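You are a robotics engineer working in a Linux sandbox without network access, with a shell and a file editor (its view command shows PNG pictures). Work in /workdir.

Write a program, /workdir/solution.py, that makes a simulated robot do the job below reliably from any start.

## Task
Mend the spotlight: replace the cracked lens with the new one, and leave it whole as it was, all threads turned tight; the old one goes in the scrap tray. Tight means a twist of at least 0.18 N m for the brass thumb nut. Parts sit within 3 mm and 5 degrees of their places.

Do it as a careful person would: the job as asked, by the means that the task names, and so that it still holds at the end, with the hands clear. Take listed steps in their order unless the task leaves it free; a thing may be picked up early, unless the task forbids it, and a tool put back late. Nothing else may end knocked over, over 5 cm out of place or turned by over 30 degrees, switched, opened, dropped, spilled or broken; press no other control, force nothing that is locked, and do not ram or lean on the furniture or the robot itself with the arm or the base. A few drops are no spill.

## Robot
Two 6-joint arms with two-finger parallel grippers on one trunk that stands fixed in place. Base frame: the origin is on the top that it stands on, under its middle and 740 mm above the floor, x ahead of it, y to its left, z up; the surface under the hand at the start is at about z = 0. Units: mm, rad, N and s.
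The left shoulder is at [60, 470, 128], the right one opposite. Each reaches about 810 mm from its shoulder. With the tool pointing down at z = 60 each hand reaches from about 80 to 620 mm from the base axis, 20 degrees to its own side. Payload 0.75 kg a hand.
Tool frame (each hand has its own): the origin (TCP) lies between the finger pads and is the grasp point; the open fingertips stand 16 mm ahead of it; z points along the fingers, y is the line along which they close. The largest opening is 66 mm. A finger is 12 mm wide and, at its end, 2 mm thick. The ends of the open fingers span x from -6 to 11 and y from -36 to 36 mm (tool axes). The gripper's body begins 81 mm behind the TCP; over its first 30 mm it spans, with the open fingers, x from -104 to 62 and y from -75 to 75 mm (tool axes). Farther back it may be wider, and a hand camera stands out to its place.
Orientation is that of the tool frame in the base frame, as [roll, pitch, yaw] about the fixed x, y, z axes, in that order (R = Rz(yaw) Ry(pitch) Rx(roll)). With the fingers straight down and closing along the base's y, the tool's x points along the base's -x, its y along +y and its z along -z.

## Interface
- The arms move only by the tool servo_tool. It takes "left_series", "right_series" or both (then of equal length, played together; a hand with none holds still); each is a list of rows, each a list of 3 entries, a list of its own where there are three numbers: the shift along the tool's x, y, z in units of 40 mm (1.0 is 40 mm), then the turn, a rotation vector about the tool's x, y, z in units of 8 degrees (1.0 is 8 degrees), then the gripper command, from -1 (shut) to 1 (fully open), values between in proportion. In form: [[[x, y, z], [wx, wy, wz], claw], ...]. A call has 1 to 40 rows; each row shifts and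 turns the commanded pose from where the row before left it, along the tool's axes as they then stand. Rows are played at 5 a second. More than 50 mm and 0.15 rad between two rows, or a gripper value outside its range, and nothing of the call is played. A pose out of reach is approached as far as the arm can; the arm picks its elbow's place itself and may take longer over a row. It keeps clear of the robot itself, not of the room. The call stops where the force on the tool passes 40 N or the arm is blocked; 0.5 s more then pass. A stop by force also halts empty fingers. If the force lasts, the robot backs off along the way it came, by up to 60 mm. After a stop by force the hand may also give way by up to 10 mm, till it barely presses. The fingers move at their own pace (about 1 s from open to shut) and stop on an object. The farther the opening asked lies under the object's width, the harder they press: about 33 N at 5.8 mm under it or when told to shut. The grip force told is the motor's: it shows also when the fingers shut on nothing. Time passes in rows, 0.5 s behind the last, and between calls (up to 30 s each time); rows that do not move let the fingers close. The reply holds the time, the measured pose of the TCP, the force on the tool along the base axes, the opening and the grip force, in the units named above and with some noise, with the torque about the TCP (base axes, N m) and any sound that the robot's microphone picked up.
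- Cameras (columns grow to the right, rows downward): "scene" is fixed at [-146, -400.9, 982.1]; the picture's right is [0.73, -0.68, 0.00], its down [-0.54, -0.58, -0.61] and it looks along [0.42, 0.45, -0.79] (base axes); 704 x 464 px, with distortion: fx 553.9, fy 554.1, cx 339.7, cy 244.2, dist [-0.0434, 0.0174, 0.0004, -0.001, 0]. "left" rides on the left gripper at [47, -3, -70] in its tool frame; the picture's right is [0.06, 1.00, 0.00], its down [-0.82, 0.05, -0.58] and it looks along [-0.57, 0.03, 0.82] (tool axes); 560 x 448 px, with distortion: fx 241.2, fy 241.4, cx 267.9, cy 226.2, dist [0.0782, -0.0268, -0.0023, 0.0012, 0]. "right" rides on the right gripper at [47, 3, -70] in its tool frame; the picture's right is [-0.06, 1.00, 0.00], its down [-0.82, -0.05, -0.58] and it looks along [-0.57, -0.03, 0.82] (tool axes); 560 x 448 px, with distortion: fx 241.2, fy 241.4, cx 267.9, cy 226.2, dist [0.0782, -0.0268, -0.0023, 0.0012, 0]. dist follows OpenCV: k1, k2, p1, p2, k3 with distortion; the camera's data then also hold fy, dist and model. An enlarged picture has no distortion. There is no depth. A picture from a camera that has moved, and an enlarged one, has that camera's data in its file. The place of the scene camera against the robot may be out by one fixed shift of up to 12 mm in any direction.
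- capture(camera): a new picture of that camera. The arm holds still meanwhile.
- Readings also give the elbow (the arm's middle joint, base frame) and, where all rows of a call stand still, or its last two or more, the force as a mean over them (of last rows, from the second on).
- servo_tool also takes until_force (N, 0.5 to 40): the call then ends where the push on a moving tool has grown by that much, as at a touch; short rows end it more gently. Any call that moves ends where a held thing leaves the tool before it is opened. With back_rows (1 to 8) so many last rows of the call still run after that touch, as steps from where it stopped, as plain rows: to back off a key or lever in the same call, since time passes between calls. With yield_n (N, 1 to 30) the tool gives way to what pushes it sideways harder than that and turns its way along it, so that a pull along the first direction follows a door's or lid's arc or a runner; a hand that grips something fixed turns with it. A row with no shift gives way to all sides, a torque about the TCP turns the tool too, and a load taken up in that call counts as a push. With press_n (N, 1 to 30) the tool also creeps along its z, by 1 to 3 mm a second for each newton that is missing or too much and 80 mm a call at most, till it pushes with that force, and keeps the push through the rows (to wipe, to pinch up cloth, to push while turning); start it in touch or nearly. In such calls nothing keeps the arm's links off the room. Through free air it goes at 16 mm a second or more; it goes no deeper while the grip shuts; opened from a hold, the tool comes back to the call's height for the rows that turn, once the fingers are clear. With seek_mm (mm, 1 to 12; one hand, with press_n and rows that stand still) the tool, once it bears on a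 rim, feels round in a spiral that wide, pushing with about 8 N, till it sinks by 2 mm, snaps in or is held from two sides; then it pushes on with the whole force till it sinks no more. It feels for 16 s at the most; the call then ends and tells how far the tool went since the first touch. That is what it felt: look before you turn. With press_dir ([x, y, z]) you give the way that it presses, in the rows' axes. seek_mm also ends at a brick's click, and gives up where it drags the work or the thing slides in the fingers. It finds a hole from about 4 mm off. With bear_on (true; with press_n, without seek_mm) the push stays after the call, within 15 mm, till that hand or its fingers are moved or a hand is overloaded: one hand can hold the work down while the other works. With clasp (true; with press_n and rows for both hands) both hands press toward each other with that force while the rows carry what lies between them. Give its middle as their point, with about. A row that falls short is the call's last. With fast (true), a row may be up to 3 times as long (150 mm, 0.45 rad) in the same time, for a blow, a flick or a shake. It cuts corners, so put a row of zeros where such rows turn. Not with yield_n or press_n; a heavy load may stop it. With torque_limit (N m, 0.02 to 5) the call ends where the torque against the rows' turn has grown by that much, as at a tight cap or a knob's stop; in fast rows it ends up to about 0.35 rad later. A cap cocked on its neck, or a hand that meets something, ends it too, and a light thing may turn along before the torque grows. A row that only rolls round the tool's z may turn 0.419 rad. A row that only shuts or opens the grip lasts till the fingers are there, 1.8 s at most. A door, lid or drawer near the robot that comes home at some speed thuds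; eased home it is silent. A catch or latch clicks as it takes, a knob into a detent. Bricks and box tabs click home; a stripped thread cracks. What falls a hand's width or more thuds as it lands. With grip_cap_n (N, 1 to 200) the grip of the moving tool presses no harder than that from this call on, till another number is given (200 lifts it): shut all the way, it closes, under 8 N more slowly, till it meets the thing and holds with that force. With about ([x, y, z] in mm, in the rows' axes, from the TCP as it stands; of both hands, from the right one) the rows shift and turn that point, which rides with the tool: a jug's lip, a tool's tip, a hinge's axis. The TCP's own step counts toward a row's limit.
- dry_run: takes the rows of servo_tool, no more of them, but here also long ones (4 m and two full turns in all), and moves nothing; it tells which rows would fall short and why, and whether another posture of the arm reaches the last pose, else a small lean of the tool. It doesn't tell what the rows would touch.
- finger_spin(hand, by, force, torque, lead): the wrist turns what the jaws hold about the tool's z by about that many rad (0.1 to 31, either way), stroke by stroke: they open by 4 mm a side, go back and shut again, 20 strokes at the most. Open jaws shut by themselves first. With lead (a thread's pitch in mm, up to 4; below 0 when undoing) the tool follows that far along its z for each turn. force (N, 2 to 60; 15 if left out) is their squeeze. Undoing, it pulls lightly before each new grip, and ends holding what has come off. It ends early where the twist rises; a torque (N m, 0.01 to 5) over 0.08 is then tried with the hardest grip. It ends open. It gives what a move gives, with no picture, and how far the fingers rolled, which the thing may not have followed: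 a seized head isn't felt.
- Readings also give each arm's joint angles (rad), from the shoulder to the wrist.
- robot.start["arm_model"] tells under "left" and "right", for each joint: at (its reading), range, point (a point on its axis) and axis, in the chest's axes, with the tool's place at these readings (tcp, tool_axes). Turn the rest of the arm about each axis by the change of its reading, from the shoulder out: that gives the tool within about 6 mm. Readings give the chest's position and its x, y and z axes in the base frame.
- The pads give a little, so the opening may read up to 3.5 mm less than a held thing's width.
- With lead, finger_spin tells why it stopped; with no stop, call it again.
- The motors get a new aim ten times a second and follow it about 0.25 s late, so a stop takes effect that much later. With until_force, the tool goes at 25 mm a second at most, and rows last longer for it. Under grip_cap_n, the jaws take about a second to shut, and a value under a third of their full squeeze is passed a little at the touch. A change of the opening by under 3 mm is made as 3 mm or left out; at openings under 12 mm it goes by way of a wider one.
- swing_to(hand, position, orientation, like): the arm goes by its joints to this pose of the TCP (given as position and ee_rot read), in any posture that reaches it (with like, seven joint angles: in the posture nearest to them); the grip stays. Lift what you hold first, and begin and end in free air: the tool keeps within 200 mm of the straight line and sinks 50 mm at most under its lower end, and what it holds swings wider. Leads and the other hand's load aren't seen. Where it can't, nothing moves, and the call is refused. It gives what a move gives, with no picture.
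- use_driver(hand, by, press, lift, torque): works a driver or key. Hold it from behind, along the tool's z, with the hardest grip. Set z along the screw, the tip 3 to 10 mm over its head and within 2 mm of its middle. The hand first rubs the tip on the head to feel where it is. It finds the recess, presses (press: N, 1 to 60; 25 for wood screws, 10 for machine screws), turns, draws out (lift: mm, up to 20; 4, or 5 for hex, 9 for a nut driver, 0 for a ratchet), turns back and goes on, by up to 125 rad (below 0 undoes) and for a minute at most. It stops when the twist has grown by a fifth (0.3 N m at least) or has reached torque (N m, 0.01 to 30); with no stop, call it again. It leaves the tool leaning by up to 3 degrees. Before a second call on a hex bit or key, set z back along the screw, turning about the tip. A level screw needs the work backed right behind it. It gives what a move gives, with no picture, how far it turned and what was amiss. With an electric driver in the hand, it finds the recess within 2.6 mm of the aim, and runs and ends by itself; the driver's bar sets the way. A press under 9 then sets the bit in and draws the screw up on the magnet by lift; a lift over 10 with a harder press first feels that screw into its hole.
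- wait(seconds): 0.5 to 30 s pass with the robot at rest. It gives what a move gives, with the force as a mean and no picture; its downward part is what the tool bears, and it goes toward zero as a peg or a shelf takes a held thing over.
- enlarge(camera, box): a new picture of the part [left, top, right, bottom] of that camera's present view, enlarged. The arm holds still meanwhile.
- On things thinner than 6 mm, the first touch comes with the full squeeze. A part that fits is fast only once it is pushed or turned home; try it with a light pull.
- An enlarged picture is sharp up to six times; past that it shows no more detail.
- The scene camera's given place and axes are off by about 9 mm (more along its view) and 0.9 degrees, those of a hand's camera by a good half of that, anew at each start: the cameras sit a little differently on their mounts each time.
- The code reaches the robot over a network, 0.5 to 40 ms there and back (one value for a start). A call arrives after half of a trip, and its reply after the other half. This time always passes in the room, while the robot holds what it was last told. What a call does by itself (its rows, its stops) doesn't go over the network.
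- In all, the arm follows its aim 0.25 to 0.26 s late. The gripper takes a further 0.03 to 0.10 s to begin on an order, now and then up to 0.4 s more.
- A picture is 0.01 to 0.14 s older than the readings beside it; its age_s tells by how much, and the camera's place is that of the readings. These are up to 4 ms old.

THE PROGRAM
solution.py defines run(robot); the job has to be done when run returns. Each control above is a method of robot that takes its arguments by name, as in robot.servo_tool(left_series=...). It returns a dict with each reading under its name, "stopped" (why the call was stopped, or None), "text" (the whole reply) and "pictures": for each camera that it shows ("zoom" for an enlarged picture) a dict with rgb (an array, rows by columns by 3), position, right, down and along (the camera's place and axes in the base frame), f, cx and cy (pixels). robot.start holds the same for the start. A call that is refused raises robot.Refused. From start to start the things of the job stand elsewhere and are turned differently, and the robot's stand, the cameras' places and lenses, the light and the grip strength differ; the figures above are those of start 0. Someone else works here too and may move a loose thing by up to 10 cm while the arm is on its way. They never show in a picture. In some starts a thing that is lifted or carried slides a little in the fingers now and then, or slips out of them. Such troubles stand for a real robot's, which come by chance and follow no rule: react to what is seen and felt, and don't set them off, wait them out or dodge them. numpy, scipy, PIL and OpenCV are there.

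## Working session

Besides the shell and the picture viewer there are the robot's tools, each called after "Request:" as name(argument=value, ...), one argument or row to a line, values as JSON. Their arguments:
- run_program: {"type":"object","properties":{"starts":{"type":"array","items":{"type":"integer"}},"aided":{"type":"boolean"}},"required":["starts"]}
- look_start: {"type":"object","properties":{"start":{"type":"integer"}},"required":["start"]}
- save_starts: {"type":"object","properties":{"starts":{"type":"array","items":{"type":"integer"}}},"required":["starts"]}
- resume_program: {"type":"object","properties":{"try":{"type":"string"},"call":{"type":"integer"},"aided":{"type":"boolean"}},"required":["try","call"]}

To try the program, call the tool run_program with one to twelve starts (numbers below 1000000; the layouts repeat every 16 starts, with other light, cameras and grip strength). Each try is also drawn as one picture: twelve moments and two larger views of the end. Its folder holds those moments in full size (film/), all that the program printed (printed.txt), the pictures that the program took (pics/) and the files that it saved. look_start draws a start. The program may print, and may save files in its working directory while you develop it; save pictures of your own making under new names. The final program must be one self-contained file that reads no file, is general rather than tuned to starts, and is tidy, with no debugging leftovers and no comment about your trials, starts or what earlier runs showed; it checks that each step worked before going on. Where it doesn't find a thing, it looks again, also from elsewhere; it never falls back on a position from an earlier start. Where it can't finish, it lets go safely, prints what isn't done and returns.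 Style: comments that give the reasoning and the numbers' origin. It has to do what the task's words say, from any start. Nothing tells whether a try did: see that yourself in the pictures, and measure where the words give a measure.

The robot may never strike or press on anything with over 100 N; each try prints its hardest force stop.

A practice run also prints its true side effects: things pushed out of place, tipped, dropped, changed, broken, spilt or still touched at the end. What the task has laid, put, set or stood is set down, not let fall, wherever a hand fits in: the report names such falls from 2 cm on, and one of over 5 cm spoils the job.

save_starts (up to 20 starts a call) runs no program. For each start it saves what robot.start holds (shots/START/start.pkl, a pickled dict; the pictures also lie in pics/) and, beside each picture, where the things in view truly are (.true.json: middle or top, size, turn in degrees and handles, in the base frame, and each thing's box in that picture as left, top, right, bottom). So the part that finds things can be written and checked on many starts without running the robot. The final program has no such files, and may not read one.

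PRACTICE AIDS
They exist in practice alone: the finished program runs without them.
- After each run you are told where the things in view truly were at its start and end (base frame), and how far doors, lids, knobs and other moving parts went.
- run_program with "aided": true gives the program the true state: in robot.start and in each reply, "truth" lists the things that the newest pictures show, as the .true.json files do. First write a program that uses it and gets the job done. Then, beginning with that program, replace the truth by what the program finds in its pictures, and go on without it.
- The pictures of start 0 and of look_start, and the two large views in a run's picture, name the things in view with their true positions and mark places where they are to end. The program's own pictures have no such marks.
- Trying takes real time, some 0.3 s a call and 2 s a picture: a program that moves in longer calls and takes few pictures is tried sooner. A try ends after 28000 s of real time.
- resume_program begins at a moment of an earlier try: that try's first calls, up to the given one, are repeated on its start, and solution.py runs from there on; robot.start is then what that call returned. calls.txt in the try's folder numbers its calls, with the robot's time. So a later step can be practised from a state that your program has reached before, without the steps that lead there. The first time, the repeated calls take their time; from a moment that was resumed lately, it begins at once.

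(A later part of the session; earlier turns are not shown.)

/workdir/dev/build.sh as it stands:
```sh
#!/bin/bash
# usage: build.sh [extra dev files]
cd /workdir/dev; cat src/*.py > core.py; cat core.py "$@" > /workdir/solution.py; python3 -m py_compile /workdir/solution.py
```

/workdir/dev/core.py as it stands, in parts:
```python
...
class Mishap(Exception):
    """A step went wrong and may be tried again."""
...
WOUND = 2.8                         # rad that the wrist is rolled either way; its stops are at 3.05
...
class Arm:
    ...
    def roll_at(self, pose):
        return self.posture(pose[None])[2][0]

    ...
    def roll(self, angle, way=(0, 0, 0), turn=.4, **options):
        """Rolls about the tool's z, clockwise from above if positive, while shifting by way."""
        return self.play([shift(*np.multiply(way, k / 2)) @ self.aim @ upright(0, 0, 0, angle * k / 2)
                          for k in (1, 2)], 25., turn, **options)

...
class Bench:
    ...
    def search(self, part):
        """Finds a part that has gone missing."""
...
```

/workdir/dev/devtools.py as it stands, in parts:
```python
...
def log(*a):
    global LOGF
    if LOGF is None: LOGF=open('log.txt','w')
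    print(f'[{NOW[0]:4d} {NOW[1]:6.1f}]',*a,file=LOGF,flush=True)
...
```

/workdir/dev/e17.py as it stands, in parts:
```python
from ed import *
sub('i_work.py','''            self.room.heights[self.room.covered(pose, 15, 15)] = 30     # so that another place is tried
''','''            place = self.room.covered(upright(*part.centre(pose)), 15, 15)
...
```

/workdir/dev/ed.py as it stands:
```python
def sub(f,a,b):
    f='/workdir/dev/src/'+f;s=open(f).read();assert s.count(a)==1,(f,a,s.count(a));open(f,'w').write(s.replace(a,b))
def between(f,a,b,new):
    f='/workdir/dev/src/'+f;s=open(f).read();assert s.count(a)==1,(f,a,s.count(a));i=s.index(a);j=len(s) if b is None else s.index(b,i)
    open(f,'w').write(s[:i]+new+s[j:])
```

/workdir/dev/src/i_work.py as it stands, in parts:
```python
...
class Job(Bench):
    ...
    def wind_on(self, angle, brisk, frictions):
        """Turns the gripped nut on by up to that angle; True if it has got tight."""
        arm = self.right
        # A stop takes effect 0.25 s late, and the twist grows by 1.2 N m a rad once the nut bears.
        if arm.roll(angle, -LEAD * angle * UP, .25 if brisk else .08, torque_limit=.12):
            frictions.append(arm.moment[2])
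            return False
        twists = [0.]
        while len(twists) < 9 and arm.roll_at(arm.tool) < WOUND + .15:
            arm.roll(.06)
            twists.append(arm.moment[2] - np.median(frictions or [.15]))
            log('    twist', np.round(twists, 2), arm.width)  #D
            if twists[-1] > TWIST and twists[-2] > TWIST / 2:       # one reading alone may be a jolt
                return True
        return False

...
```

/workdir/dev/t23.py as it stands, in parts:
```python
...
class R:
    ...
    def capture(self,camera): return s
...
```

Request:
run_program(
  starts=[115,116,114,118],
)

```text
start 115: the program ran to its end; ended at 1376 s after 833 calls; force stops 0; side effects: none; picture: runs/043_start115/film.png
truly, at the start (base frame, mm): new lens middle [144.0, -21.0, 9.0], turned -130.0 degrees; lens retainer middle [290.0, -80.0, 137.0], turned -90.0 degrees; light shade middle [290.0, -80.0, 174.0], turned -90.0 degrees; brass thumb nut middle [290.0, -20.0, 160.0], turned -90.0 degrees; brass thumb nut middle [290.0, -140.0, 160.0], turned -90.0 degrees; cracked lens middle [290.0, -80.0, 134.0], turned -90.0 degrees; scrap tray top [247.0, -292.0, 4.0], turned -96.0 degrees; scrap tray middle [247.0, -292.0, 15.0], turned -96.0 degrees; leaflet middle [461.0, 282.0, 133.0], turned -94.0 degrees; stopwatch middle [160.0, 340.0, 9.0], turned -78.0 degrees
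truly, at the end (base frame, mm): new lens middle [290.0, -80.0, 134.0], turned 154.0 degrees; lens retainer middle [289.0, -81.0, 137.0], turned -90.0 degrees; light shade middle [291.0, -80.0, 174.0], turned -90.0 degrees; brass thumb nut middle [290.0, -20.0, 161.0], turned -59.0 degrees; brass thumb nut middle [290.0, -140.0, 161.0], turned 158.0 degrees; cracked lens middle [240.0, -291.0, 13.0], turned -76.0 degrees; scrap tray top [247.0, -292.0, 4.0], turned -96.0 degrees; scrap tray middle [247.0, -292.0, 15.0], turned -96.0 degrees; leaflet middle [461.0, 282.0, 133.0], turned -94.0 degrees; stopwatch middle [160.0, 340.0, 9.0], turned -78.0 degrees
Trying again: scripted drop.
Trying again: the left nut has fallen into the shade.
Trying again: a move was stopped: stopped in row 2 (right hand): the held thing left the tool; the commanded pose is now the measured one.
The spotlight is mended.

start 116: the program ran to its end; ended at 1255 s after 800 calls; force stops 0; side effects: none; picture: runs/043_start116/film.png
truly, at the start (base frame, mm): new lens middle [168.0, 29.0, 9.0], turned 120.0 degrees; lens retainer middle [290.0, -80.0, 137.0], turned -90.0 degrees; light shade middle [290.0, -80.0, 174.0], turned -90.0 degrees; brass thumb nut middle [290.0, -20.0, 160.0], turned -90.0 degrees; brass thumb nut middle [290.0, -140.0, 160.0], turned -90.0 degrees; cracked lens middle [290.0, -80.0, 134.0], turned -90.0 degrees; scrap tray top [386.0, -383.0, 4.0], turned -103.0 degrees; scrap tray middle [386.0, -383.0, 15.0], turned -103.0 degrees; leaflet middle [497.0, 292.0, 133.0], turned -110.0 degrees; stopwatch middle [160.0, 340.0, 9.0], turned -78.0 degrees
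truly, at the end (base frame, mm): new lens middle [290.0, -80.0, 134.0], turned 0.0 degrees; lens retainer middle [289.0, -80.0, 137.0], turned -90.0 degrees; light shade middle [290.0, -80.0, 174.0], turned -90.0 degrees; brass thumb nut middle [290.0, -20.0, 161.0], turned -104.0 degrees; brass thumb nut middle [290.0, -140.0, 161.0], turned -106.0 degrees; cracked lens middle [383.0, -382.0, 13.0], turned -74.0 degrees; scrap tray top [386.0, -383.0, 4.0], turned -103.0 degrees; scrap tray middle [386.0, -383.0, 15.0], turned -103.0 degrees; leaflet middle [497.0, 292.0, 133.0], turned -110.0 degrees; stopwatch middle [160.0, 340.0, 9.0], turned -78.0 degrees
Trying again: scripted drop.
Trying again: the left nut has fallen into the shade.
Trying again: the left nut has slid in the fingers.
The spotlight is mended.

start 114: the program ran to its end; ended at 933 s after 609 calls; force stops 0; side effects: none; picture: runs/043_start114/film.png
truly, at the start (base frame, mm): new lens middle [154.0, -2.0, 9.0], turned 41.0 degrees; lens retainer middle [290.0, -80.0, 137.0], turned -90.0 degrees; light shade middle [290.0, -80.0, 174.0], turned -90.0 degrees; brass thumb nut middle [290.0, -20.0, 160.0], turned -90.0 degrees; brass thumb nut middle [290.0, -140.0, 160.0], turned -90.0 degrees; cracked lens middle [290.0, -80.0, 134.0], turned -90.0 degrees; scrap tray top [449.0, -336.0, 4.0], turned -99.0 degrees; stopwatch middle [160.0, 340.0, 9.0], turned -78.0 degrees; scrap tray middle [449.0, -336.0, 15.0], turned -99.0 degrees; leaflet middle [555.0, 238.0, 133.0], turned -110.0 degrees
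truly, at the end (base frame, mm): new lens middle [291.0, -80.0, 134.0], turned -4.0 degrees; lens retainer middle [289.0, -81.0, 137.0], turned -90.0 degrees; light shade middle [289.0, -80.0, 174.0], turned -90.0 degrees; brass thumb nut middle [290.0, -20.0, 161.0], turned 123.0 degrees; brass thumb nut middle [290.0, -140.0, 161.0], turned 151.0 degrees; cracked lens middle [448.0, -337.0, 13.0], turned -75.0 degrees; scrap tray top [449.0, -336.0, 4.0], turned -99.0 degrees; stopwatch middle [160.0, 340.0, 9.0], turned -78.0 degrees; scrap tray middle [449.0, -336.0, 15.0], turned -99.0 degrees; leaflet middle [555.0, 238.0, 133.0], turned -110.0 degrees
Trying again: scripted drop.
Trying again: the right nut has fallen into the shade.
The spotlight is mended.

start 118: the program ran to its end; ended at 1016 s after 645 calls; force stops 0; side effects: none; picture: runs/043_start118/film.png
truly, at the start (base frame, mm): new lens middle [175.0, -58.0, 9.0], turned 95.0 degrees; lens retainer middle [290.0, -80.0, 137.0], turned -90.0 degrees; light shade middle [290.0, -80.0, 174.0], turned -90.0 degrees; brass thumb nut middle [290.0, -20.0, 160.0], turned -90.0 degrees; brass thumb nut middle [290.0, -140.0, 160.0], turned -90.0 degrees; cracked lens middle [290.0, -80.0, 134.0], turned -90.0 degrees; scrap tray top [377.0, -350.0, 4.0], turned -95.0 degrees; scrap tray middle [377.0, -350.0, 15.0], turned -95.0 degrees; stopwatch middle [160.0, 340.0, 9.0], turned -78.0 degrees
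truly, at the end (base frame, mm): new lens middle [290.0, -80.0, 134.0], turned -55.0 degrees; lens retainer middle [290.0, -81.0, 137.0], turned -89.0 degrees; light shade middle [290.0, -80.0, 174.0], turned -90.0 degrees; brass thumb nut middle [290.0, -20.0, 160.0], turned 90.0 degrees; brass thumb nut middle [290.0, -140.0, 160.0], turned 148.0 degrees; cracked lens middle [375.0, -349.0, 13.0], turned -79.0 degrees; scrap tray top [377.0, -350.0, 4.0], turned -95.0 degrees; scrap tray middle [377.0, -350.0, 15.0], turned -95.0 degrees; stopwatch middle [160.0, 340.0, 9.0], turned -78.0 degrees
Trying again: scripted drop.
Trying again: the right nut has fallen into the shade.
The spotlight is mended.
```

```bash
cd /workdir/dev; n=$(grep -n 'held thing left' /workdir/runs/043_start115/log.txt | head -1 | cut -d: -f1); sed -n "$((n-8)),$((n+22))p" /workdir/runs/043_start115/log.txt | grep -v 'pic ' | cut -c1-210; grep -h 'left the tool' /workdir/runs/03[3-9]*/log.txt /workdir/runs/04*/log.txt | grep MISHAP | wc -l
```

```text
[ 716 1123.4]   miss [ 0.56 -0.33 -3.87 -0.04  0.48  0.86]
[ 718 1131.4]   sunk 3.82 tool [286.37 -17.18 178.84] lean [-0.03 -0.48] aim-read [-0.54 -0.07  3.02 -0.82] F [-3.2 -8.1 -1.6] M [0.04 0.02 0.13] w 22.7 33.1 
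[ 720 1135.7]   miss [ 0.53 -0.31 -2.1   0.04  0.43  0.53]
[ 722 1143.7]   sunk 4.71 tool [286.52 -16.72 177.79] lean [ 0.03 -0.47] aim-read [-0.46 -0.63  1.29 -0.87] F [2.4 3.7 0.4] M [-0.11  0.09  0.1 ] w 22.9 33.2 
[ 724 1148.0]   miss [ 0.41 -0.87 -1.   -0.07  0.41  0.76]
[ 726 1156.2]   sunk 5.59 tool [286.51 -16.47 176.09] lean [ 0.06 -0.52] aim-read [-0.19 -1.19  0.95 -0.74] F [-3.8 -7.9 -2.8] M [-0.01  0.03  0.11] w 22.9 32.8 
[ 728 1160.5]   miss [ 1.35  0.06 -1.69  0.22  0.19  0.63]
[ 731 1175.1]   # servo_tool {'torque_limit': 0.12} time: 1175.1 | stopped in row 14 (right hand): the torque grew by the amount asked; the commanded pose is now the measured one
[ 732 1176.8]   # servo_tool {} time: 1176.8 | stopped in row 2 (right hand): the held thing left the tool; the commanded pose is now the measured one
[ 732 1176.8] MISHAP a move was stopped: stopped in row 2 (right hand): the held thing left the tool; the commanded pose is now the measured one
[ 732 1176.8] STEP put the left nut on and tighten it
[ 737 1181.7]   travel right [270.02 -14.95 223.19] -> [286.4  -17.58 219.5 ] roll 2.8 n 16 top 233 min 18 [18, 25, 25, 28, 28, 27, 25, 26]
[ 740 1186.2] sight right fit(0.67 n530) [ 0.35 -0.44 -0.1  -0.29 -0.4   0.2 ]
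[ 744 1190.8]   stroke 1 [-0.4   0.07 -0.53 -0.13  0.08  0.32]
[ 748 1199.3]   miss [-3.76  2.86 -3.67 -0.35  0.19 -0.51]
[ 748 1199.3]   stroke 2 [-3.76  2.86 -3.67 -0.35  0.19 -0.51]
[ 752 1208.2]   miss [-2.16  2.43 -3.73 -0.34  0.24 -0.29]
[ 752 1208.2]   stroke 3 [-2.16  2.43 -3.73 -0.34  0.24 -0.29]
[ 756 1216.7]   miss [ 0.24  0.34 -3.04 -0.59  0.33 -0.75]
[ 756 1216.7]   stroke 4 [ 0.24  0.34 -3.04 -0.59  0.33 -0.75]
[ 760 1225.2]   miss [ 0.83  1.23 -4.26 -0.39  0.29 -1.26]
[ 760 1225.2]   stroke 5 [ 0.83  1.23 -4.26 -0.39  0.29 -1.26]
[ 764 1234.0]   miss [ 1.07  0.26 -2.5  -0.61  0.33 -1.23]
[ 764 1234.0]   stroke 6 [ 1.07  0.26 -2.5  -0.61  0.33 -1.23]
[ 768 1242.7]   miss [ 0.71  0.19 -1.08 -0.58  0.35 -1.21]
[ 768 1242.7]   stroke 7 [ 0.71  0.19 -1.08 -0.58  0.35 -1.21]
[ 771 1248.1]   pulled tool [284.87 -19.81 194.57] lean [ 0.42 -0.19] aim-read [ 0.13  2.38 -8.88  0.31] F [ -7.  -11.6  -6.5] M [ 0.07 -0.03 -0.08] w 22.7 33.1 
[ 772 1249.8]   travel right [284.63 -20.7  223.19] -> [287.02 -17.79 212.38] roll 1.1 n 36 top 223 min 25 [32, 32, 32, 28, 29, 29, 28, 29, 25, 29, 30, 25, 25, 25, 25, 25, 25, 25]
[ 775 1258.6]   measure left nut 0.84 3 [ 1.19 -0.11  0.72  0.48  0.63  0.  ]
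1
```

```bash
cd /workdir/dev; sed -n '726,738p' /workdir/runs/043_start115/calls.txt | cut -c1-260; ls /workdir/runs/043_start115/ | grep -v '^k[0-9]' | head -30; ls /workdir/runs/043_start115/pics | tail -30 | head -20
```

```text
726 1156.2 s servo_tool
727 1157.1 s servo_tool
728 1160.5 s servo_tool
729 1161.4 s servo_tool
730 1170.7 s servo_tool
731 1175.1 s servo_tool
732 1176.8 s servo_tool
733 1177.9 s servo_tool
734 1179.8 s servo_tool
735 1180.9 s wait
736 1180.9 s capture
737 1181.7 s servo_tool
738 1185.2 s servo_tool
calls.txt
film
film.png
log.txt
map.png
pics
printed.txt
s0.ck
s1.ck
s10.ck
s11.ck
s12.ck
s13.ck
s2.ck
s3.ck
s4.ck
s5.ck
s6.ck
s7.ck
s8.ck
s9.ck
solution.py
start.pkl
673_zoom.json
673_zoom.png
675_zoom.json
675_zoom.png
725_zoom.json
725_zoom.png
729_zoom.json
729_zoom.png
733_zoom.json
733_zoom.png
741_zoom.json
741_zoom.png
743_zoom.json
743_zoom.png
791_right.json
791_right.png
795_zoom.json
795_zoom.png
832_zoom.json
832_zoom.png
```

```bash
cd /workdir/dev; cat > /workdir/solution.py <<'EOF'
import numpy as np
def run(robot):
    def show(r,t):print(t,r['right_position'],r['right_ee_rot'],'F',r['right_wrist_force'],'M',r['right_moment'],'w',r['right_width'],r['right_grip_force'],r.get('stopped'),[l for l in r['text'].split('\n') if 'heard' in l or 'sound' in l])
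    show(robot.start,'start')
    for k in range(4):
        r=robot.servo_tool(right_series=[[[0,0,0],[0,0,.03/.1396],-1]]*2);show(r,k)
    r=robot.capture(camera='right')
EOF
```

```text
(no output)
```

Request:
resume_program(
  try="043_start115",
  call=731,
)

```text
start 115: the program ran to its end; ended at 1180 s after 5 calls; force stops 0; side effects: none; picture: runs/044_start115/film.png
truly, at the start (base frame, mm): new lens middle [144.0, -21.0, 9.0], turned -130.0 degrees; lens retainer middle [290.0, -80.0, 137.0], turned -90.0 degrees; light shade middle [290.0, -80.0, 174.0], turned -90.0 degrees; brass thumb nut middle [290.0, -20.0, 160.0], turned -90.0 degrees; brass thumb nut middle [290.0, -140.0, 160.0], turned -90.0 degrees; cracked lens middle [290.0, -80.0, 134.0], turned -90.0 degrees; scrap tray top [247.0, -292.0, 4.0], turned -96.0 degrees; scrap tray middle [247.0, -292.0, 15.0], turned -96.0 degrees; leaflet middle [461.0, 282.0, 133.0], turned -94.0 degrees; stopwatch middle [160.0, 340.0, 9.0], turned -78.0 degrees
truly, at the end (base frame, mm): new lens middle [290.0, -80.0, 134.0], turned 154.0 degrees; lens retainer middle [289.0, -81.0, 137.0], turned -90.0 degrees; light shade middle [291.0, -80.0, 174.0], turned -90.0 degrees; brass thumb nut middle [290.0, -20.0, 161.0], turned 136.0 degrees; brass thumb nut middle [290.0, -140.0, 161.0], turned 158.0 degrees; cracked lens middle [240.0, -291.0, 13.0], turned -76.0 degrees; scrap tray top [247.0, -292.0, 4.0], turned -96.0 degrees; scrap tray middle [247.0, -292.0, 15.0], turned -96.0 degrees; leaflet middle [461.0, 282.0, 133.0], turned -94.0 degrees; stopwatch middle [160.0, 340.0, 9.0], turned -78.0 degrees
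start [280.3, -19.0, 174.4] [-3.109, 0.018, 3.024] F [3.2, 9.0, 7.3] M [-0.06, -0.09, 0.03] w 17.8 33.2 stopped in row 14 (right hand): the torque grew by the amount asked; the commanded pose is now the measured one []
0 [277.3, -16.5, 174.7] [-3.115, 0.018, 2.978] F [-0.1, 3.4, 2.7] M [-0.13, 0.01, 0.03] w 11.2 32.6 None []
1 [274.6, -19.0, 175.1] [-3.097, 0.016, 2.917] F [3.2, 7.4, 5.6] M [-0.16, -0.01, -0.02] w 0.0 25.7 stopped in row 2 (right hand): the held thing left the tool; the commanded pose is now the measured one []
2 [274.6, -18.8, 175.1] [-3.1, 0.02, 2.866] F [-1.1, -1.8, -1.0] M [0.15, 0.02, 0.1] w 0.0 25.7 None []
3 [273.8, -19.9, 176.5] [-3.096, 0.019, 2.803] F [-2.7, -3.2, -0.7] M [-0.07, -0.01, 0.1] w 0.0 25.5 None []
```

```bash
cd /workdir/dev; python3 - <<'EOF'
import glob,re,numpy as np
W=[];T=[]
for f in glob.glob('/workdir/runs/03[3-9]*/log.txt')+glob.glob('/workdir/runs/04[0-3]*/log.txt'):
    L=open(f).read().split('\n')
    for a,b in zip(L,L[1:]):
        if 'twist' in a and 'twist' not in b and ' sunk' in b:
            m=re.search(r'twist \[(.*)\] (\S+)',a);t=[float(x) for x in m[1].split()]
            if t[-1]>=.28:W.append(float(m[2]));T.append(t[-1])
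            else:print(f[14:28],a[:110],b[14:27])
print(len(W),np.percentile(W,[0,1,5,50,100]),np.percentile(T,[0,5,50,95,100]))
EOF
```

```text
041_start114/l [ 674  991.8]     twist [0.   0.01 0.02 0.03 0.03 0.01 0.02 0.   0.06] 23.6   sunk 6.15 t
106 [22.6 22.6 22.6 22.7 28.9] [0.29   0.29   0.32   0.4375 0.64  ]
```

```bash
cd /workdir/runs; grep -h 'twist' 03[3-9]*/log.txt 04[0-3]*/log.txt | awk '{print $NF}' | sort -n | uniq -c | tr '\n' ';'; echo; f=$(grep -l 'twist.* 28.9' 03[3-9]*/log.txt 04[0-3]*/log.txt | head -1); echo $f; grep -B14 -A12 'twist.* 28.9' $f | grep -v 'pic ' | cut -c1-200; cat $(dirname $f)/printed.txt | head
```

```text
     82 22.6;     61 22.7;     83 22.8;      8 22.9;      2 23.0;      1 23.1;      1 23.2;      8 23.6;      1 28.1;      1 28.9;
040_start112/log.txt
[ 687 1083.5]   held [-2.48  2.38 21.81] tilt 1.6 w 26.8
[ 689 1086.0]   seat fit(0.70 n80) [ 0.27  0.38 -0.03  0.15  0.28  0.01]
[ 693 1089.5]   poke right nut 0 [ 0.29 -0.2   0.04  0.31 -0.24  0.1 ]
[ 694 1090.2]       sink [ 233.69 -140.08  186.9 ] 0.0 [3.8 6.7 0. ]
[ 695 1091.0]       sink [ 233.67 -140.43  184.89] 0.0 [3.7 7.2 0.7]
[ 696 1091.7]       sink [ 234.23 -140.1   183.46] 0.4 [ 5.   7.  -0.3]
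[ 697 1092.5]       sink [ 234.59 -140.49  180.87] 0.0 [3.2 6.8 0.5]
[ 698 1093.2]       sink [ 234.61 -140.38  179.38] 0.3 [4.  6.6 2.5]
[ 699 1094.0]       sink [ 234.65 -140.38  179.27] 2.6 [4.4 5.8 6.1]
[ 700 1094.7]       sink [ 234.62 -140.39  179.15] 4.9 [3.9 5.1 8.3]
[ 700 1094.7]   ended right nut [-0.83 -0.1  -5.38 -0.76  0.6   0.  ] [3.9 5.1 8.3]
[ 702 1097.5]   # servo_tool {'torque_limit': 0.12} time: 1097.5 | stopped in row 8 (right hand): the torque grew by the amount asked; the commanded pose is now the measured one
[ 703 1098.4]     twist [0.   0.54] 28.1
[ 704 1099.3]     twist [0.   0.54 0.64] 28.9
[ 704 1099.3]   sunk 0.20 tool [ 233.31 -139.36  178.73] lean [-0.4  -2.05] aim-read [ 0.6   0.5   0.1  -1.54] F [1.2 0.8 3.6] M [-0.03 -0.11  0.79] w 28.9 33.5 
[ 706 1102.2] MISHAP the right nut binds before it is down
[ 714 1109.0]   travel right [ 231.12 -138.37  251.03] -> [ 236.42 -138.92  219.5 ] roll 2.8 n 6 top 251 min 28 [32, 32, 28]
[ 717 1111.8] sight right fit(0.64 n337) [ 1.06  0.82 -0.71  0.15  0.15 -0.19]
[ 721 1116.4]   stroke 1 [-0.23 -0.08 -0.06 -0.01 -0.1   0.22]
[ 725 1125.1]   miss [-0.24  0.3   1.63  0.21  0.19 -1.58]
[ 725 1125.1]   stroke 2 [-0.24  0.3   1.63  0.21  0.19 -1.58]
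[ 729 1134.0]   miss [ 0.08  1.21  2.59  0.61  0.1  -0.76]
[ 729 1134.0]   stroke 3 [ 0.08  1.21  2.59  0.61  0.1  -0.76]
[ 733 1143.2]   miss [ 1.32  2.25  1.86  1.01 -0.23 -1.06]
[ 733 1143.2]   stroke 4 [ 1.32  2.25  1.86  1.01 -0.23 -1.06]
Trying again: the right nut has left the fingers.
Trying again: the left nut has left the fingers.
Trying again: the cracked lens has left the fingers.
Trying again: the cracked lens has left the fingers.
Trying again: the right nut binds before it is down.
The spotlight is mended.
```

```bash
cd /workdir/dev; cat > e18.py <<'EOF'
from ed import *
sub('i_work.py','''        while len(twists) < 9 and arm.roll_at(arm.tool) < WOUND + .15:
            arm.roll(.06)
''','''        while len(twists) < 9 and arm.roll_at(arm.tool) < WOUND + .15:
            arm.roll(.06)
            if arm.width < arm.gripped - 2:     # the twist is then not that of the thread
                raise Mishap('the fingers have slid off the nut')
''')
EOF
python3 e18.py; ./build.sh devtools.py; cp -r src old/src_v8; echo built
```

```text
built
```

Request:
run_program(
  starts=[119,120,121,122,123,124,125,126,127,128,129,130],
)

```text
start 119: the program ran to its end; ended at 773 s after 481 calls; force stops 0; side effects: none; picture: runs/045_start119/film.png
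truly, at the start (base frame, mm): new lens middle [168.0, -59.0, 9.0], turned 176.0 degrees; lens retainer middle [290.0, -80.0, 137.0], turned -90.0 degrees; light shade middle [290.0, -80.0, 174.0], turned -90.0 degrees; brass thumb nut middle [290.0, -20.0, 160.0], turned -90.0 degrees; brass thumb nut middle [290.0, -140.0, 160.0], turned -90.0 degrees; cracked lens middle [290.0, -80.0, 134.0], turned -90.0 degrees; scrap tray top [303.0, -338.0, 4.0], turned -119.0 degrees; scrap tray middle [303.0, -338.0, 15.0], turned -119.0 degrees; stopwatch middle [160.0, 340.0, 9.0], turned -78.0 degrees; leaflet middle [482.0, 243.0, 133.0], turned -94.0 degrees
truly, at the end (base frame, mm): new lens middle [290.0, -80.0, 134.0], turned -19.0 degrees; lens retainer middle [290.0, -81.0, 137.0], turned -90.0 degrees; light shade middle [289.0, -80.0, 174.0], turned -90.0 degrees; brass thumb nut middle [290.0, -20.0, 161.0], turned 122.0 degrees; brass thumb nut middle [290.0, -140.0, 161.0], turned 123.0 degrees; cracked lens middle [302.0, -340.0, 13.0], turned -91.0 degrees; scrap tray top [303.0, -338.0, 4.0], turned -119.0 degrees; scrap tray middle [303.0, -338.0, 15.0], turned -119.0 degrees; leaflet middle [482.0, 243.0, 133.0], turned -94.0 degrees; stopwatch middle [160.0, 340.0, 9.0], turned -78.0 degrees
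The spotlight is mended.

start 120: the program ran to its end; ended at 837 s after 512 calls; force stops 0; side effects: none; picture: runs/045_start120/film.png
truly, at the start (base frame, mm): new lens middle [286.0, 87.0, 9.0], turned -161.0 degrees; lens retainer middle [290.0, -80.0, 137.0], turned -90.0 degrees; light shade middle [290.0, -80.0, 174.0], turned -90.0 degrees; brass thumb nut middle [290.0, -20.0, 160.0], turned -90.0 degrees; brass thumb nut middle [290.0, -140.0, 160.0], turned -90.0 degrees; cracked lens middle [290.0, -80.0, 134.0], turned -90.0 degrees; scrap tray top [387.0, -330.0, 4.0], turned -74.0 degrees; scrap tray middle [387.0, -330.0, 15.0], turned -74.0 degrees; stopwatch middle [160.0, 340.0, 9.0], turned -78.0 degrees; leaflet middle [564.0, 208.0, 133.0], turned -96.0 degrees
truly, at the end (base frame, mm): new lens middle [290.0, -80.0, 134.0], turned -11.0 degrees; lens retainer middle [289.0, -81.0, 137.0], turned -90.0 degrees; light shade middle [289.0, -80.0, 174.0], turned -90.0 degrees; brass thumb nut middle [290.0, -20.0, 161.0], turned 49.0 degrees; brass thumb nut middle [290.0, -140.0, 161.0], turned 142.0 degrees; cracked lens middle [385.0, -330.0, 13.0], turned -60.0 degrees; scrap tray top [387.0, -330.0, 4.0], turned -74.0 degrees; scrap tray middle [387.0, -330.0, 15.0], turned -74.0 degrees; stopwatch middle [160.0, 340.0, 9.0], turned -78.0 degrees; leaflet middle [564.0, 208.0, 133.0], turned -96.0 degrees
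The spotlight is mended.

start 121: the program ran to its end; ended at 826 s after 536 calls; force stops 0; side effects: none; picture: runs/045_start121/film.png
truly, at the start (base frame, mm): new lens middle [398.0, -106.0, 9.0], turned 155.0 degrees; lens retainer middle [290.0, -80.0, 137.0], turned -90.0 degrees; light shade middle [290.0, -80.0, 174.0], turned -90.0 degrees; brass thumb nut middle [290.0, -20.0, 160.0], turned -90.0 degrees; brass thumb nut middle [290.0, -140.0, 160.0], turned -90.0 degrees; cracked lens middle [290.0, -80.0, 134.0], turned -90.0 degrees; scrap tray top [489.0, -314.0, 4.0], turned -87.0 degrees; scrap tray middle [489.0, -314.0, 15.0], turned -87.0 degrees; leaflet middle [520.0, 222.0, 133.0], turned -74.0 degrees
truly, at the end (base frame, mm): new lens middle [289.0, -80.0, 134.0], turned 170.0 degrees; lens retainer middle [291.0, -79.0, 137.0], turned -90.0 degrees; light shade middle [289.0, -80.0, 174.0], turned -90.0 degrees; brass thumb nut middle [290.0, -20.0, 161.0], turned 142.0 degrees; brass thumb nut middle [290.0, -140.0, 161.0], turned 88.0 degrees; cracked lens middle [482.0, -310.0, 13.0], turned -60.0 degrees; scrap tray top [489.0, -314.0, 4.0], turned -87.0 degrees; scrap tray middle [489.0, -314.0, 15.0], turned -87.0 degrees; leaflet middle [520.0, 222.0, 133.0], turned -74.0 degrees
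Trying again: the left nut is not where it was.
The spotlight is mended.

start 122: the program ran to its end; ended at 896 s after 566 calls; force stops 0; side effects: none; picture: runs/045_start122/film.png
truly, at the start (base frame, mm): new lens middle [432.0, 71.0, 9.0], turned -49.0 degrees; lens retainer middle [290.0, -80.0, 137.0], turned -90.0 degrees; light shade middle [290.0, -80.0, 174.0], turned -90.0 degrees; brass thumb nut middle [290.0, -20.0, 160.0], turned -90.0 degrees; brass thumb nut middle [290.0, -140.0, 160.0], turned -90.0 degrees; cracked lens middle [290.0, -80.0, 134.0], turned -90.0 degrees; scrap tray top [461.0, -279.0, 4.0], turned -67.0 degrees; stopwatch middle [160.0, 340.0, 9.0], turned -78.0 degrees; scrap tray middle [461.0, -279.0, 15.0], turned -67.0 degrees
truly, at the end (base frame, mm): new lens middle [290.0, -80.0, 134.0], turned -19.0 degrees; lens retainer middle [289.0, -80.0, 137.0], turned -90.0 degrees; light shade middle [289.0, -79.0, 174.0], turned -90.0 degrees; brass thumb nut middle [290.0, -20.0, 161.0], turned 134.0 degrees; brass thumb nut middle [290.0, -140.0, 161.0], turned 54.0 degrees; cracked lens middle [460.0, -278.0, 13.0], turned -76.0 degrees; scrap tray top [461.0, -279.0, 4.0], turned -67.0 degrees; stopwatch middle [160.0, 340.0, 9.0], turned -78.0 degrees; scrap tray middle [461.0, -279.0, 15.0], turned -67.0 degrees
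The spotlight is mended.

start 123: the program ran to its end; ended at 953 s after 608 calls; force stops 0; side effects: none; picture: runs/045_start123/film.png
truly, at the start (base frame, mm): new lens middle [288.0, 76.0, 9.0], turned 167.0 degrees; lens retainer middle [290.0, -80.0, 137.0], turned -90.0 degrees; light shade middle [290.0, -80.0, 174.0], turned -90.0 degrees; brass thumb nut middle [290.0, -20.0, 160.0], turned -90.0 degrees; brass thumb nut middle [290.0, -140.0, 160.0], turned -90.0 degrees; cracked lens middle [290.0, -80.0, 134.0], turned -90.0 degrees; scrap tray top [320.0, -293.0, 4.0], turned -98.0 degrees; scrap tray middle [320.0, -293.0, 15.0], turned -98.0 degrees; stopwatch middle [160.0, 340.0, 9.0], turned -78.0 degrees; leaflet middle [542.0, 238.0, 133.0], turned -85.0 degrees
truly, at the end (base frame, mm): new lens middle [290.0, -81.0, 134.0], turned 167.0 degrees; lens retainer middle [290.0, -80.0, 137.0], turned -90.0 degrees; light shade middle [290.0, -80.0, 174.0], turned -90.0 degrees; brass thumb nut middle [290.0, -20.0, 161.0], turned 118.0 degrees; brass thumb nut middle [290.0, -140.0, 161.0], turned 28.0 degrees; cracked lens middle [319.0, -292.0, 13.0], turned -56.0 degrees; scrap tray top [320.0, -293.0, 4.0], turned -98.0 degrees; scrap tray middle [320.0, -293.0, 15.0], turned -98.0 degrees; stopwatch middle [160.0, 340.0, 9.0], turned -78.0 degrees; leaflet middle [542.0, 238.0, 133.0], turned -85.0 degrees
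Trying again: the new lens is not where it was.
The spotlight is mended.

start 124: the program ran to its end; ended at 928 s after 587 calls; force stops 0; side effects: none; picture: runs/045_start124/film.png
truly, at the start (base frame, mm): new lens middle [342.0, 68.0, 9.0], turned -11.0 degrees; lens retainer middle [290.0, -80.0, 137.0], turned -90.0 degrees; light shade middle [290.0, -80.0, 174.0], turned -90.0 degrees; brass thumb nut middle [290.0, -20.0, 160.0], turned -90.0 degrees; brass thumb nut middle [290.0, -140.0, 160.0], turned -90.0 degrees; cracked lens middle [290.0, -80.0, 134.0], turned -90.0 degrees; scrap tray top [411.0, -340.0, 4.0], turned -72.0 degrees; stopwatch middle [160.0, 340.0, 9.0], turned -78.0 degrees; scrap tray middle [411.0, -340.0, 15.0], turned -72.0 degrees
truly, at the end (base frame, mm): new lens middle [290.0, -80.0, 134.0], turned 62.0 degrees; lens retainer middle [291.0, -80.0, 137.0], turned -90.0 degrees; light shade middle [289.0, -79.0, 174.0], turned -90.0 degrees; brass thumb nut middle [290.0, -20.0, 161.0], turned 119.0 degrees; brass thumb nut middle [290.0, -140.0, 161.0], turned 97.0 degrees; cracked lens middle [411.0, -341.0, 13.0], turned -91.0 degrees; scrap tray top [411.0, -340.0, 4.0], turned -72.0 degrees; stopwatch middle [160.0, 340.0, 9.0], turned -78.0 degrees; scrap tray middle [411.0, -340.0, 15.0], turned -72.0 degrees
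Trying again: the shade is not where it was.
The spotlight is mended.

start 125: the program ran to its end; ended at 966 s after 600 calls; force stops 0; side effects: none; picture: runs/045_start125/film.png
truly, at the start (base frame, mm): new lens middle [238.0, 46.0, 9.0], turned -156.0 degrees; lens retainer middle [290.0, -80.0, 137.0], turned -90.0 degrees; light shade middle [290.0, -80.0, 174.0], turned -90.0 degrees; brass thumb nut middle [290.0, -20.0, 160.0], turned -90.0 degrees; brass thumb nut middle [290.0, -140.0, 160.0], turned -90.0 degrees; cracked lens middle [290.0, -80.0, 134.0], turned -90.0 degrees; scrap tray top [355.0, -311.0, 4.0], turned -123.0 degrees; leaflet middle [508.0, 306.0, 133.0], turned -89.0 degrees; scrap tray middle [355.0, -311.0, 15.0], turned -123.0 degrees; stopwatch middle [160.0, 340.0, 9.0], turned -78.0 degrees
truly, at the end (base frame, mm): new lens middle [290.0, -81.0, 134.0], turned 54.0 degrees; lens retainer middle [291.0, -80.0, 137.0], turned -90.0 degrees; light shade middle [289.0, -80.0, 174.0], turned -90.0 degrees; brass thumb nut middle [290.0, -20.0, 161.0], turned 120.0 degrees; brass thumb nut middle [290.0, -140.0, 161.0], turned -93.0 degrees; cracked lens middle [356.0, -309.0, 13.0], turned -90.0 degrees; scrap tray top [355.0, -311.0, 4.0], turned -123.0 degrees; leaflet middle [508.0, 306.0, 133.0], turned -89.0 degrees; scrap tray middle [355.0, -311.0, 15.0], turned -123.0 degrees; stopwatch middle [160.0, 340.0, 9.0], turned -78.0 degrees
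Trying again: the shade is not where it was.
Trying again: the right nut has left the fingers.
The spotlight is mended.

start 126: the program ran to its end; ended at 792 s after 505 calls; force stops 0; side effects: none; picture: runs/045_start126/film.png
truly, at the start (base frame, mm): new lens middle [191.0, -4.0, 9.0], turned 142.0 degrees; lens retainer middle [290.0, -80.0, 137.0], turned -90.0 degrees; light shade middle [290.0, -80.0, 174.0], turned -90.0 degrees; brass thumb nut middle [290.0, -20.0, 160.0], turned -90.0 degrees; brass thumb nut middle [290.0, -140.0, 160.0], turned -90.0 degrees; cracked lens middle [290.0, -80.0, 134.0], turned -90.0 degrees; scrap tray top [462.0, -259.0, 4.0], turned -108.0 degrees; stopwatch middle [160.0, 340.0, 9.0], turned -78.0 degrees; scrap tray middle [462.0, -259.0, 15.0], turned -108.0 degrees
truly, at the end (base frame, mm): new lens middle [290.0, -80.0, 134.0], turned 7.0 degrees; lens retainer middle [289.0, -81.0, 137.0], turned -90.0 degrees; light shade middle [289.0, -79.0, 174.0], turned -90.0 degrees; brass thumb nut middle [290.0, -20.0, 161.0], turned 122.0 degrees; brass thumb nut middle [290.0, -140.0, 161.0], turned 121.0 degrees; cracked lens middle [468.0, -261.0, 13.0], turned -76.0 degrees; scrap tray top [462.0, -259.0, 4.0], turned -108.0 degrees; scrap tray middle [462.0, -259.0, 15.0], turned -108.0 degrees; stopwatch middle [160.0, 340.0, 9.0], turned -78.0 degrees
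The spotlight is mended.

start 127: the program ran to its end; ended at 852 s after 531 calls; force stops 0; side effects: none; picture: runs/045_start127/film.png
truly, at the start (base frame, mm): new lens middle [374.0, 43.0, 9.0], turned -86.0 degrees; lens retainer middle [290.0, -80.0, 137.0], turned -90.0 degrees; light shade middle [290.0, -80.0, 174.0], turned -90.0 degrees; brass thumb nut middle [290.0, -20.0, 160.0], turned -90.0 degrees; brass thumb nut middle [290.0, -140.0, 160.0], turned -90.0 degrees; cracked lens middle [290.0, -80.0, 134.0], turned -90.0 degrees; scrap tray top [250.0, -302.0, 4.0], turned -123.0 degrees; scrap tray middle [250.0, -302.0, 15.0], turned -123.0 degrees; stopwatch middle [160.0, 340.0, 9.0], turned -78.0 degrees; leaflet middle [547.0, 313.0, 133.0], turned -91.0 degrees
truly, at the end (base frame, mm): new lens middle [291.0, -80.0, 134.0], turned -38.0 degrees; lens retainer middle [290.0, -81.0, 137.0], turned -89.0 degrees; light shade middle [289.0, -79.0, 174.0], turned -90.0 degrees; brass thumb nut middle [290.0, -20.0, 160.0], turned 100.0 degrees; brass thumb nut middle [290.0, -140.0, 160.0], turned 102.0 degrees; cracked lens middle [252.0, -297.0, 13.0], turned -104.0 degrees; scrap tray top [250.0, -302.0, 4.0], turned -123.0 degrees; scrap tray middle [250.0, -302.0, 15.0], turned -123.0 degrees; stopwatch middle [160.0, 340.0, 9.0], turned -78.0 degrees; leaflet middle [547.0, 313.0, 133.0], turned -91.0 degrees
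The spotlight is mended.

start 128: the program ran to its end; ended at 922 s after 574 calls; force stops 0; side effects: none; picture: runs/045_start128/film.png
truly, at the start (base frame, mm): new lens middle [325.0, 163.0, 9.0], turned 29.0 degrees; lens retainer middle [240.0, -80.0, 137.0], turned -90.0 degrees; light shade middle [240.0, -80.0, 174.0], turned -90.0 degrees; brass thumb nut middle [240.0, -20.0, 160.0], turned -90.0 degrees; brass thumb nut middle [240.0, -140.0, 160.0], turned -90.0 degrees; cracked lens middle [240.0, -80.0, 134.0], turned -90.0 degrees; scrap tray top [318.0, -257.0, 4.0], turned -119.0 degrees; scrap tray middle [318.0, -257.0, 15.0], turned -119.0 degrees; stopwatch middle [110.0, 340.0, 9.0], turned -78.0 degrees; leaflet middle [523.0, 193.0, 133.0], turned -87.0 degrees
truly, at the end (base frame, mm): new lens middle [240.0, -81.0, 134.0], turned 122.0 degrees; lens retainer middle [239.0, -81.0, 137.0], turned -90.0 degrees; light shade middle [239.0, -80.0, 174.0], turned -90.0 degrees; brass thumb nut middle [240.0, -20.0, 161.0], turned 124.0 degrees; brass thumb nut middle [240.0, -140.0, 161.0], turned 121.0 degrees; cracked lens middle [319.0, -257.0, 13.0], turned -88.0 degrees; scrap tray top [318.0, -257.0, 4.0], turned -119.0 degrees; scrap tray middle [318.0, -257.0, 15.0], turned -119.0 degrees; stopwatch middle [110.0, 340.0, 9.0], turned -78.0 degrees; leaflet middle [523.0, 193.0, 133.0], turned -87.0 degrees
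Trying again: the right nut is not where it was.
The spotlight is mended.

start 129: the program ran to its end; ended at 814 s after 513 calls; force stops 0; side effects: none; picture: runs/045_start129/film.png
truly, at the start (base frame, mm): new lens middle [295.0, 115.0, 9.0], turned -91.0 degrees; lens retainer middle [290.0, -80.0, 137.0], turned -90.0 degrees; light shade middle [290.0, -80.0, 174.0], turned -90.0 degrees; brass thumb nut middle [290.0, -20.0, 160.0], turned -90.0 degrees; brass thumb nut middle [290.0, -140.0, 160.0], turned -90.0 degrees; cracked lens middle [290.0, -80.0, 134.0], turned -90.0 degrees; scrap tray top [466.0, -253.0, 4.0], turned -115.0 degrees; stopwatch middle [160.0, 340.0, 9.0], turned -78.0 degrees; scrap tray middle [466.0, -253.0, 15.0], turned -115.0 degrees
truly, at the end (base frame, mm): new lens middle [289.0, -80.0, 134.0], turned 14.0 degrees; lens retainer middle [290.0, -80.0, 137.0], turned -90.0 degrees; light shade middle [290.0, -80.0, 174.0], turned -90.0 degrees; brass thumb nut middle [290.0, -20.0, 161.0], turned 119.0 degrees; brass thumb nut middle [290.0, -140.0, 161.0], turned 140.0 degrees; cracked lens middle [466.0, -251.0, 13.0], turned -90.0 degrees; scrap tray top [466.0, -253.0, 4.0], turned -115.0 degrees; stopwatch middle [160.0, 340.0, 9.0], turned -78.0 degrees; scrap tray middle [466.0, -253.0, 15.0], turned -115.0 degrees
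The spotlight is mended.

start 130: the program ran to its end; ended at 795 s after 513 calls; force stops 0; side effects: none; picture: runs/045_start130/film.png
truly, at the start (base frame, mm): new lens middle [154.0, -2.0, 9.0], turned 41.0 degrees; lens retainer middle [290.0, -80.0, 137.0], turned -90.0 degrees; light shade middle [290.0, -80.0, 174.0], turned -90.0 degrees; brass thumb nut middle [290.0, -20.0, 160.0], turned -90.0 degrees; brass thumb nut middle [290.0, -140.0, 160.0], turned -90.0 degrees; cracked lens middle [290.0, -80.0, 134.0], turned -90.0 degrees; scrap tray top [449.0, -335.0, 4.0], turned -99.0 degrees; scrap tray middle [449.0, -335.0, 15.0], turned -99.0 degrees; stopwatch middle [160.0, 340.0, 9.0], turned -78.0 degrees; leaflet middle [555.0, 238.0, 133.0], turned -110.0 degrees
truly, at the end (base frame, mm): new lens middle [291.0, -80.0, 134.0], turned -5.0 degrees; lens retainer middle [289.0, -80.0, 137.0], turned -90.0 degrees; light shade middle [289.0, -80.0, 174.0], turned -90.0 degrees; brass thumb nut middle [290.0, -20.0, 160.0], turned 91.0 degrees; brass thumb nut middle [290.0, -140.0, 160.0], turned 99.0 degrees; cracked lens middle [456.0, -337.0, 13.0], turned -75.0 degrees; scrap tray top [449.0, -335.0, 4.0], turned -99.0 degrees; scrap tray middle [449.0, -335.0, 15.0], turned -99.0 degrees; stopwatch middle [160.0, 340.0, 9.0], turned -78.0 degrees; leaflet middle [555.0, 238.0, 133.0], turned -110.0 degrees; small carton middle [640.0, -340.0, 30.0], turned -84.0 degrees
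The spotlight is mended.
```

```bash
cd /workdir/runs; for r in 045_*; do echo "$r $(grep -A1 twist $r/log.txt | grep -B1 ' sunk' | grep -v '^--' | sed -E 's/.*twist \[.* ([-0-9.]+) *\] .*/twist \1/; s/.*(sunk [0-9.]+).* M \[ *[-0-9.]+ +[-0-9.]+ +([-0-9.]+) *\].*/\1 Mz \2/' | tr '\n' ' ')"; done; grep -A28 'MISHAP the right nut has left' 045_start125/log.txt | grep -v 'pic \|sink' | cut -c1-170 | head -24
```

```text
045_start119 twist 0.34 sunk 6.06 Mz 0.47 twist 0.31 sunk 6.06 Mz 0.45 
045_start120 twist 0.3 sunk 6.02 Mz 0.41 twist 0.36 sunk 6.28 Mz 0.46 
045_start121 twist 0.34 sunk 6.03 Mz 0.47 twist 0.33 sunk 6.00 Mz 0.44 
045_start122 twist 0.29 sunk 6.00 Mz 0.41 twist 0.33 sunk 6.03 Mz 0.46 
045_start123 twist 0.31 sunk 6.08 Mz 0.45 twist 0.36 sunk 6.08 Mz 0.48 
045_start124 twist 0.38 sunk 6.01 Mz 0.48 twist 0.34 sunk 6.08 Mz 0.44 
045_start125 twist 0.34 sunk 6.04 Mz 0.47 twist 0.3 sunk 6.07 Mz 0.45 
045_start126 twist 0.3 sunk 6.07 Mz 0.4 twist 0.29 sunk 6.07 Mz 0.39 
045_start127 twist 0.29 sunk 6.13 Mz 0.39 twist 0.32 sunk 6.14 Mz 0.42 
045_start128 twist 0.33 sunk 6.07 Mz 0.44 twist 0.31 sunk 6.06 Mz 0.41 
045_start129 twist 0.33 sunk 6.01 Mz 0.48 twist 0.3 sunk 6.07 Mz 0.43 
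045_start130 twist 0.33 sunk 6.14 Mz 0.45 twist 0.41 sunk 6.17 Mz 0.52 
[ 365  544.4] MISHAP the right nut has left the fingers
[ 365  544.4] STEP put the right nut on and tighten it
[ 370  548.5] scene fit(0.70 n868) [12.67  4.28 -1.66]
[ 370  548.5]   travel right [ 184.01 -282.31  205.8 ] -> [ 156.45 -324.79  220.  ] roll 0.0 n 6 top 220 min 29 [32, 32, 32]
[ 376  554.1]   identify right nut 50 [(0.7, 83, 180, [-0.9, 1.4, 0.1, 0.0]), (0.65, 61, 0, [-2.2, 1.6, 0.1, 0.0]), (0.35, 67, 50, [1.3, 1.1, 0.1, 0.0]), (0.35, 67, 50, [
[ 376  554.1]   judge [fit(0.69 n94), fit(0.64 n67)]
[ 376  554.1]   identify right nut 396 [(0.7, 83, 180, [-4.9, 1.4, 0.1, 0.0]), (0.69, 85, 180, [-4.9, 1.4, 0.1, 0.0]), (0.69, 84, 180, [-4.8, 1.4, 0.1, 0.0]), (0.69, 83, 
[ 376  554.1]   judge [fit(0.69 n94), fit(0.63 n67)]
[ 376  554.1]   comb right [ 184.08 -283.12    0.  ] 0.0 [0.7, 0.7] [[346.0, -212.0, 0.0], [361.0, -212.0, 0.0], [385.0, -227.0, 0.0], [300.0, -274.0, 4.0]]
[ 376  554.1]   travel right [ 157.18 -323.15  220.04] -> [ 162.07 -238.23  220.  ] roll 2.27 n 23 top 220 min 31 [31, 32, 32, 32, 32, 32, 32, 32, 32, 32, 32, 32]
[ 382  569.9]   identify right nut 50 [(0.64, 85, 180, [-2.9, 1.3, 0.0, 0.0]), (0.63, 87, 180, [-2.4, 1.1, 0.0, 0.0]), (0.59, 62, 0, [-4.9, 2.8, 0.0, 0.0]), (0.56, 63, 0,
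[ 382  569.9]   judge [fit(0.64 n95), fit(0.50 n68)]
[ 382  569.9]   identify right nut 396 [(0.69, 85, 180, [-4.8, 1.4, 0.0, 0.0]), (0.68, 87, 180, [-8.3, 0.3, 0.0, 0.0]), (0.68, 85, 180, [-4.4, 1.4, 0.0, 0.0]), (0.68, 84,
[ 382  569.9]   judge [fit(0.67 n93), fit(0.63 n67)]
[ 382  569.9]   comb right [ 184.08 -283.12    0.  ] 2.1 [0.7, 0.7, 0.64, 0.69] [[346.0, -212.0, 0.0], [361.0, -212.0, 0.0], [385.0, -227.0, 0.0], [300.0, -274.0, 4.0], [
[ 382  569.9]   travel right [ 162.46 -240.65  217.81] -> [ 234.   -285.94  220.  ] roll -2.27 n 42 top 220 min 32 [32, 32, 32, 32, 32, 32, 32, 32, 32, 32, 32, 32, 32, 32
[ 389  590.0]   identify right nut 50 [(0.66, 88, 180, [-3.3, 1.0, 0.0, 0.0]), (0.66, 88, 180, [-3.3, 1.0, 0.0, 0.0]), (0.58, 61, 0, [-4.8, 2.6, 0.0, 0.0]), (0.55, 65, 0,
[ 389  590.0]   judge [fit(0.67 n95), fit(0.59 n68)]
[ 389  590.0]   identify right nut 396 [(0.7, 87, 180, [-6.1, 1.1, 0.0, 0.0]), (0.7, 86, 180, [-5.5, 1.4, 0.0, 0.0]), (0.69, 88, 180, [-6.1, 0.9, 0.0, 0.0]), (0.69, 87, 1
[ 389  590.0]   judge [fit(0.70 n95), fit(0.63 n68)]
[ 389  590.0]   comb right [ 184.08 -283.12    0.  ] -2.1 [0.7, 0.7, 0.64, 0.69, 0.66, 0.7] [[346.0, -212.0, 0.0], [361.0, -212.0, 0.0], [385.0, -227.0, 0.0], [300.0, -27
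[ 389  590.0]   move right nut right cost 7.4 room 23 open 46 tilt 179 lean [-16.45 -37.16] pinch [0.  0.  6.5] 26
```

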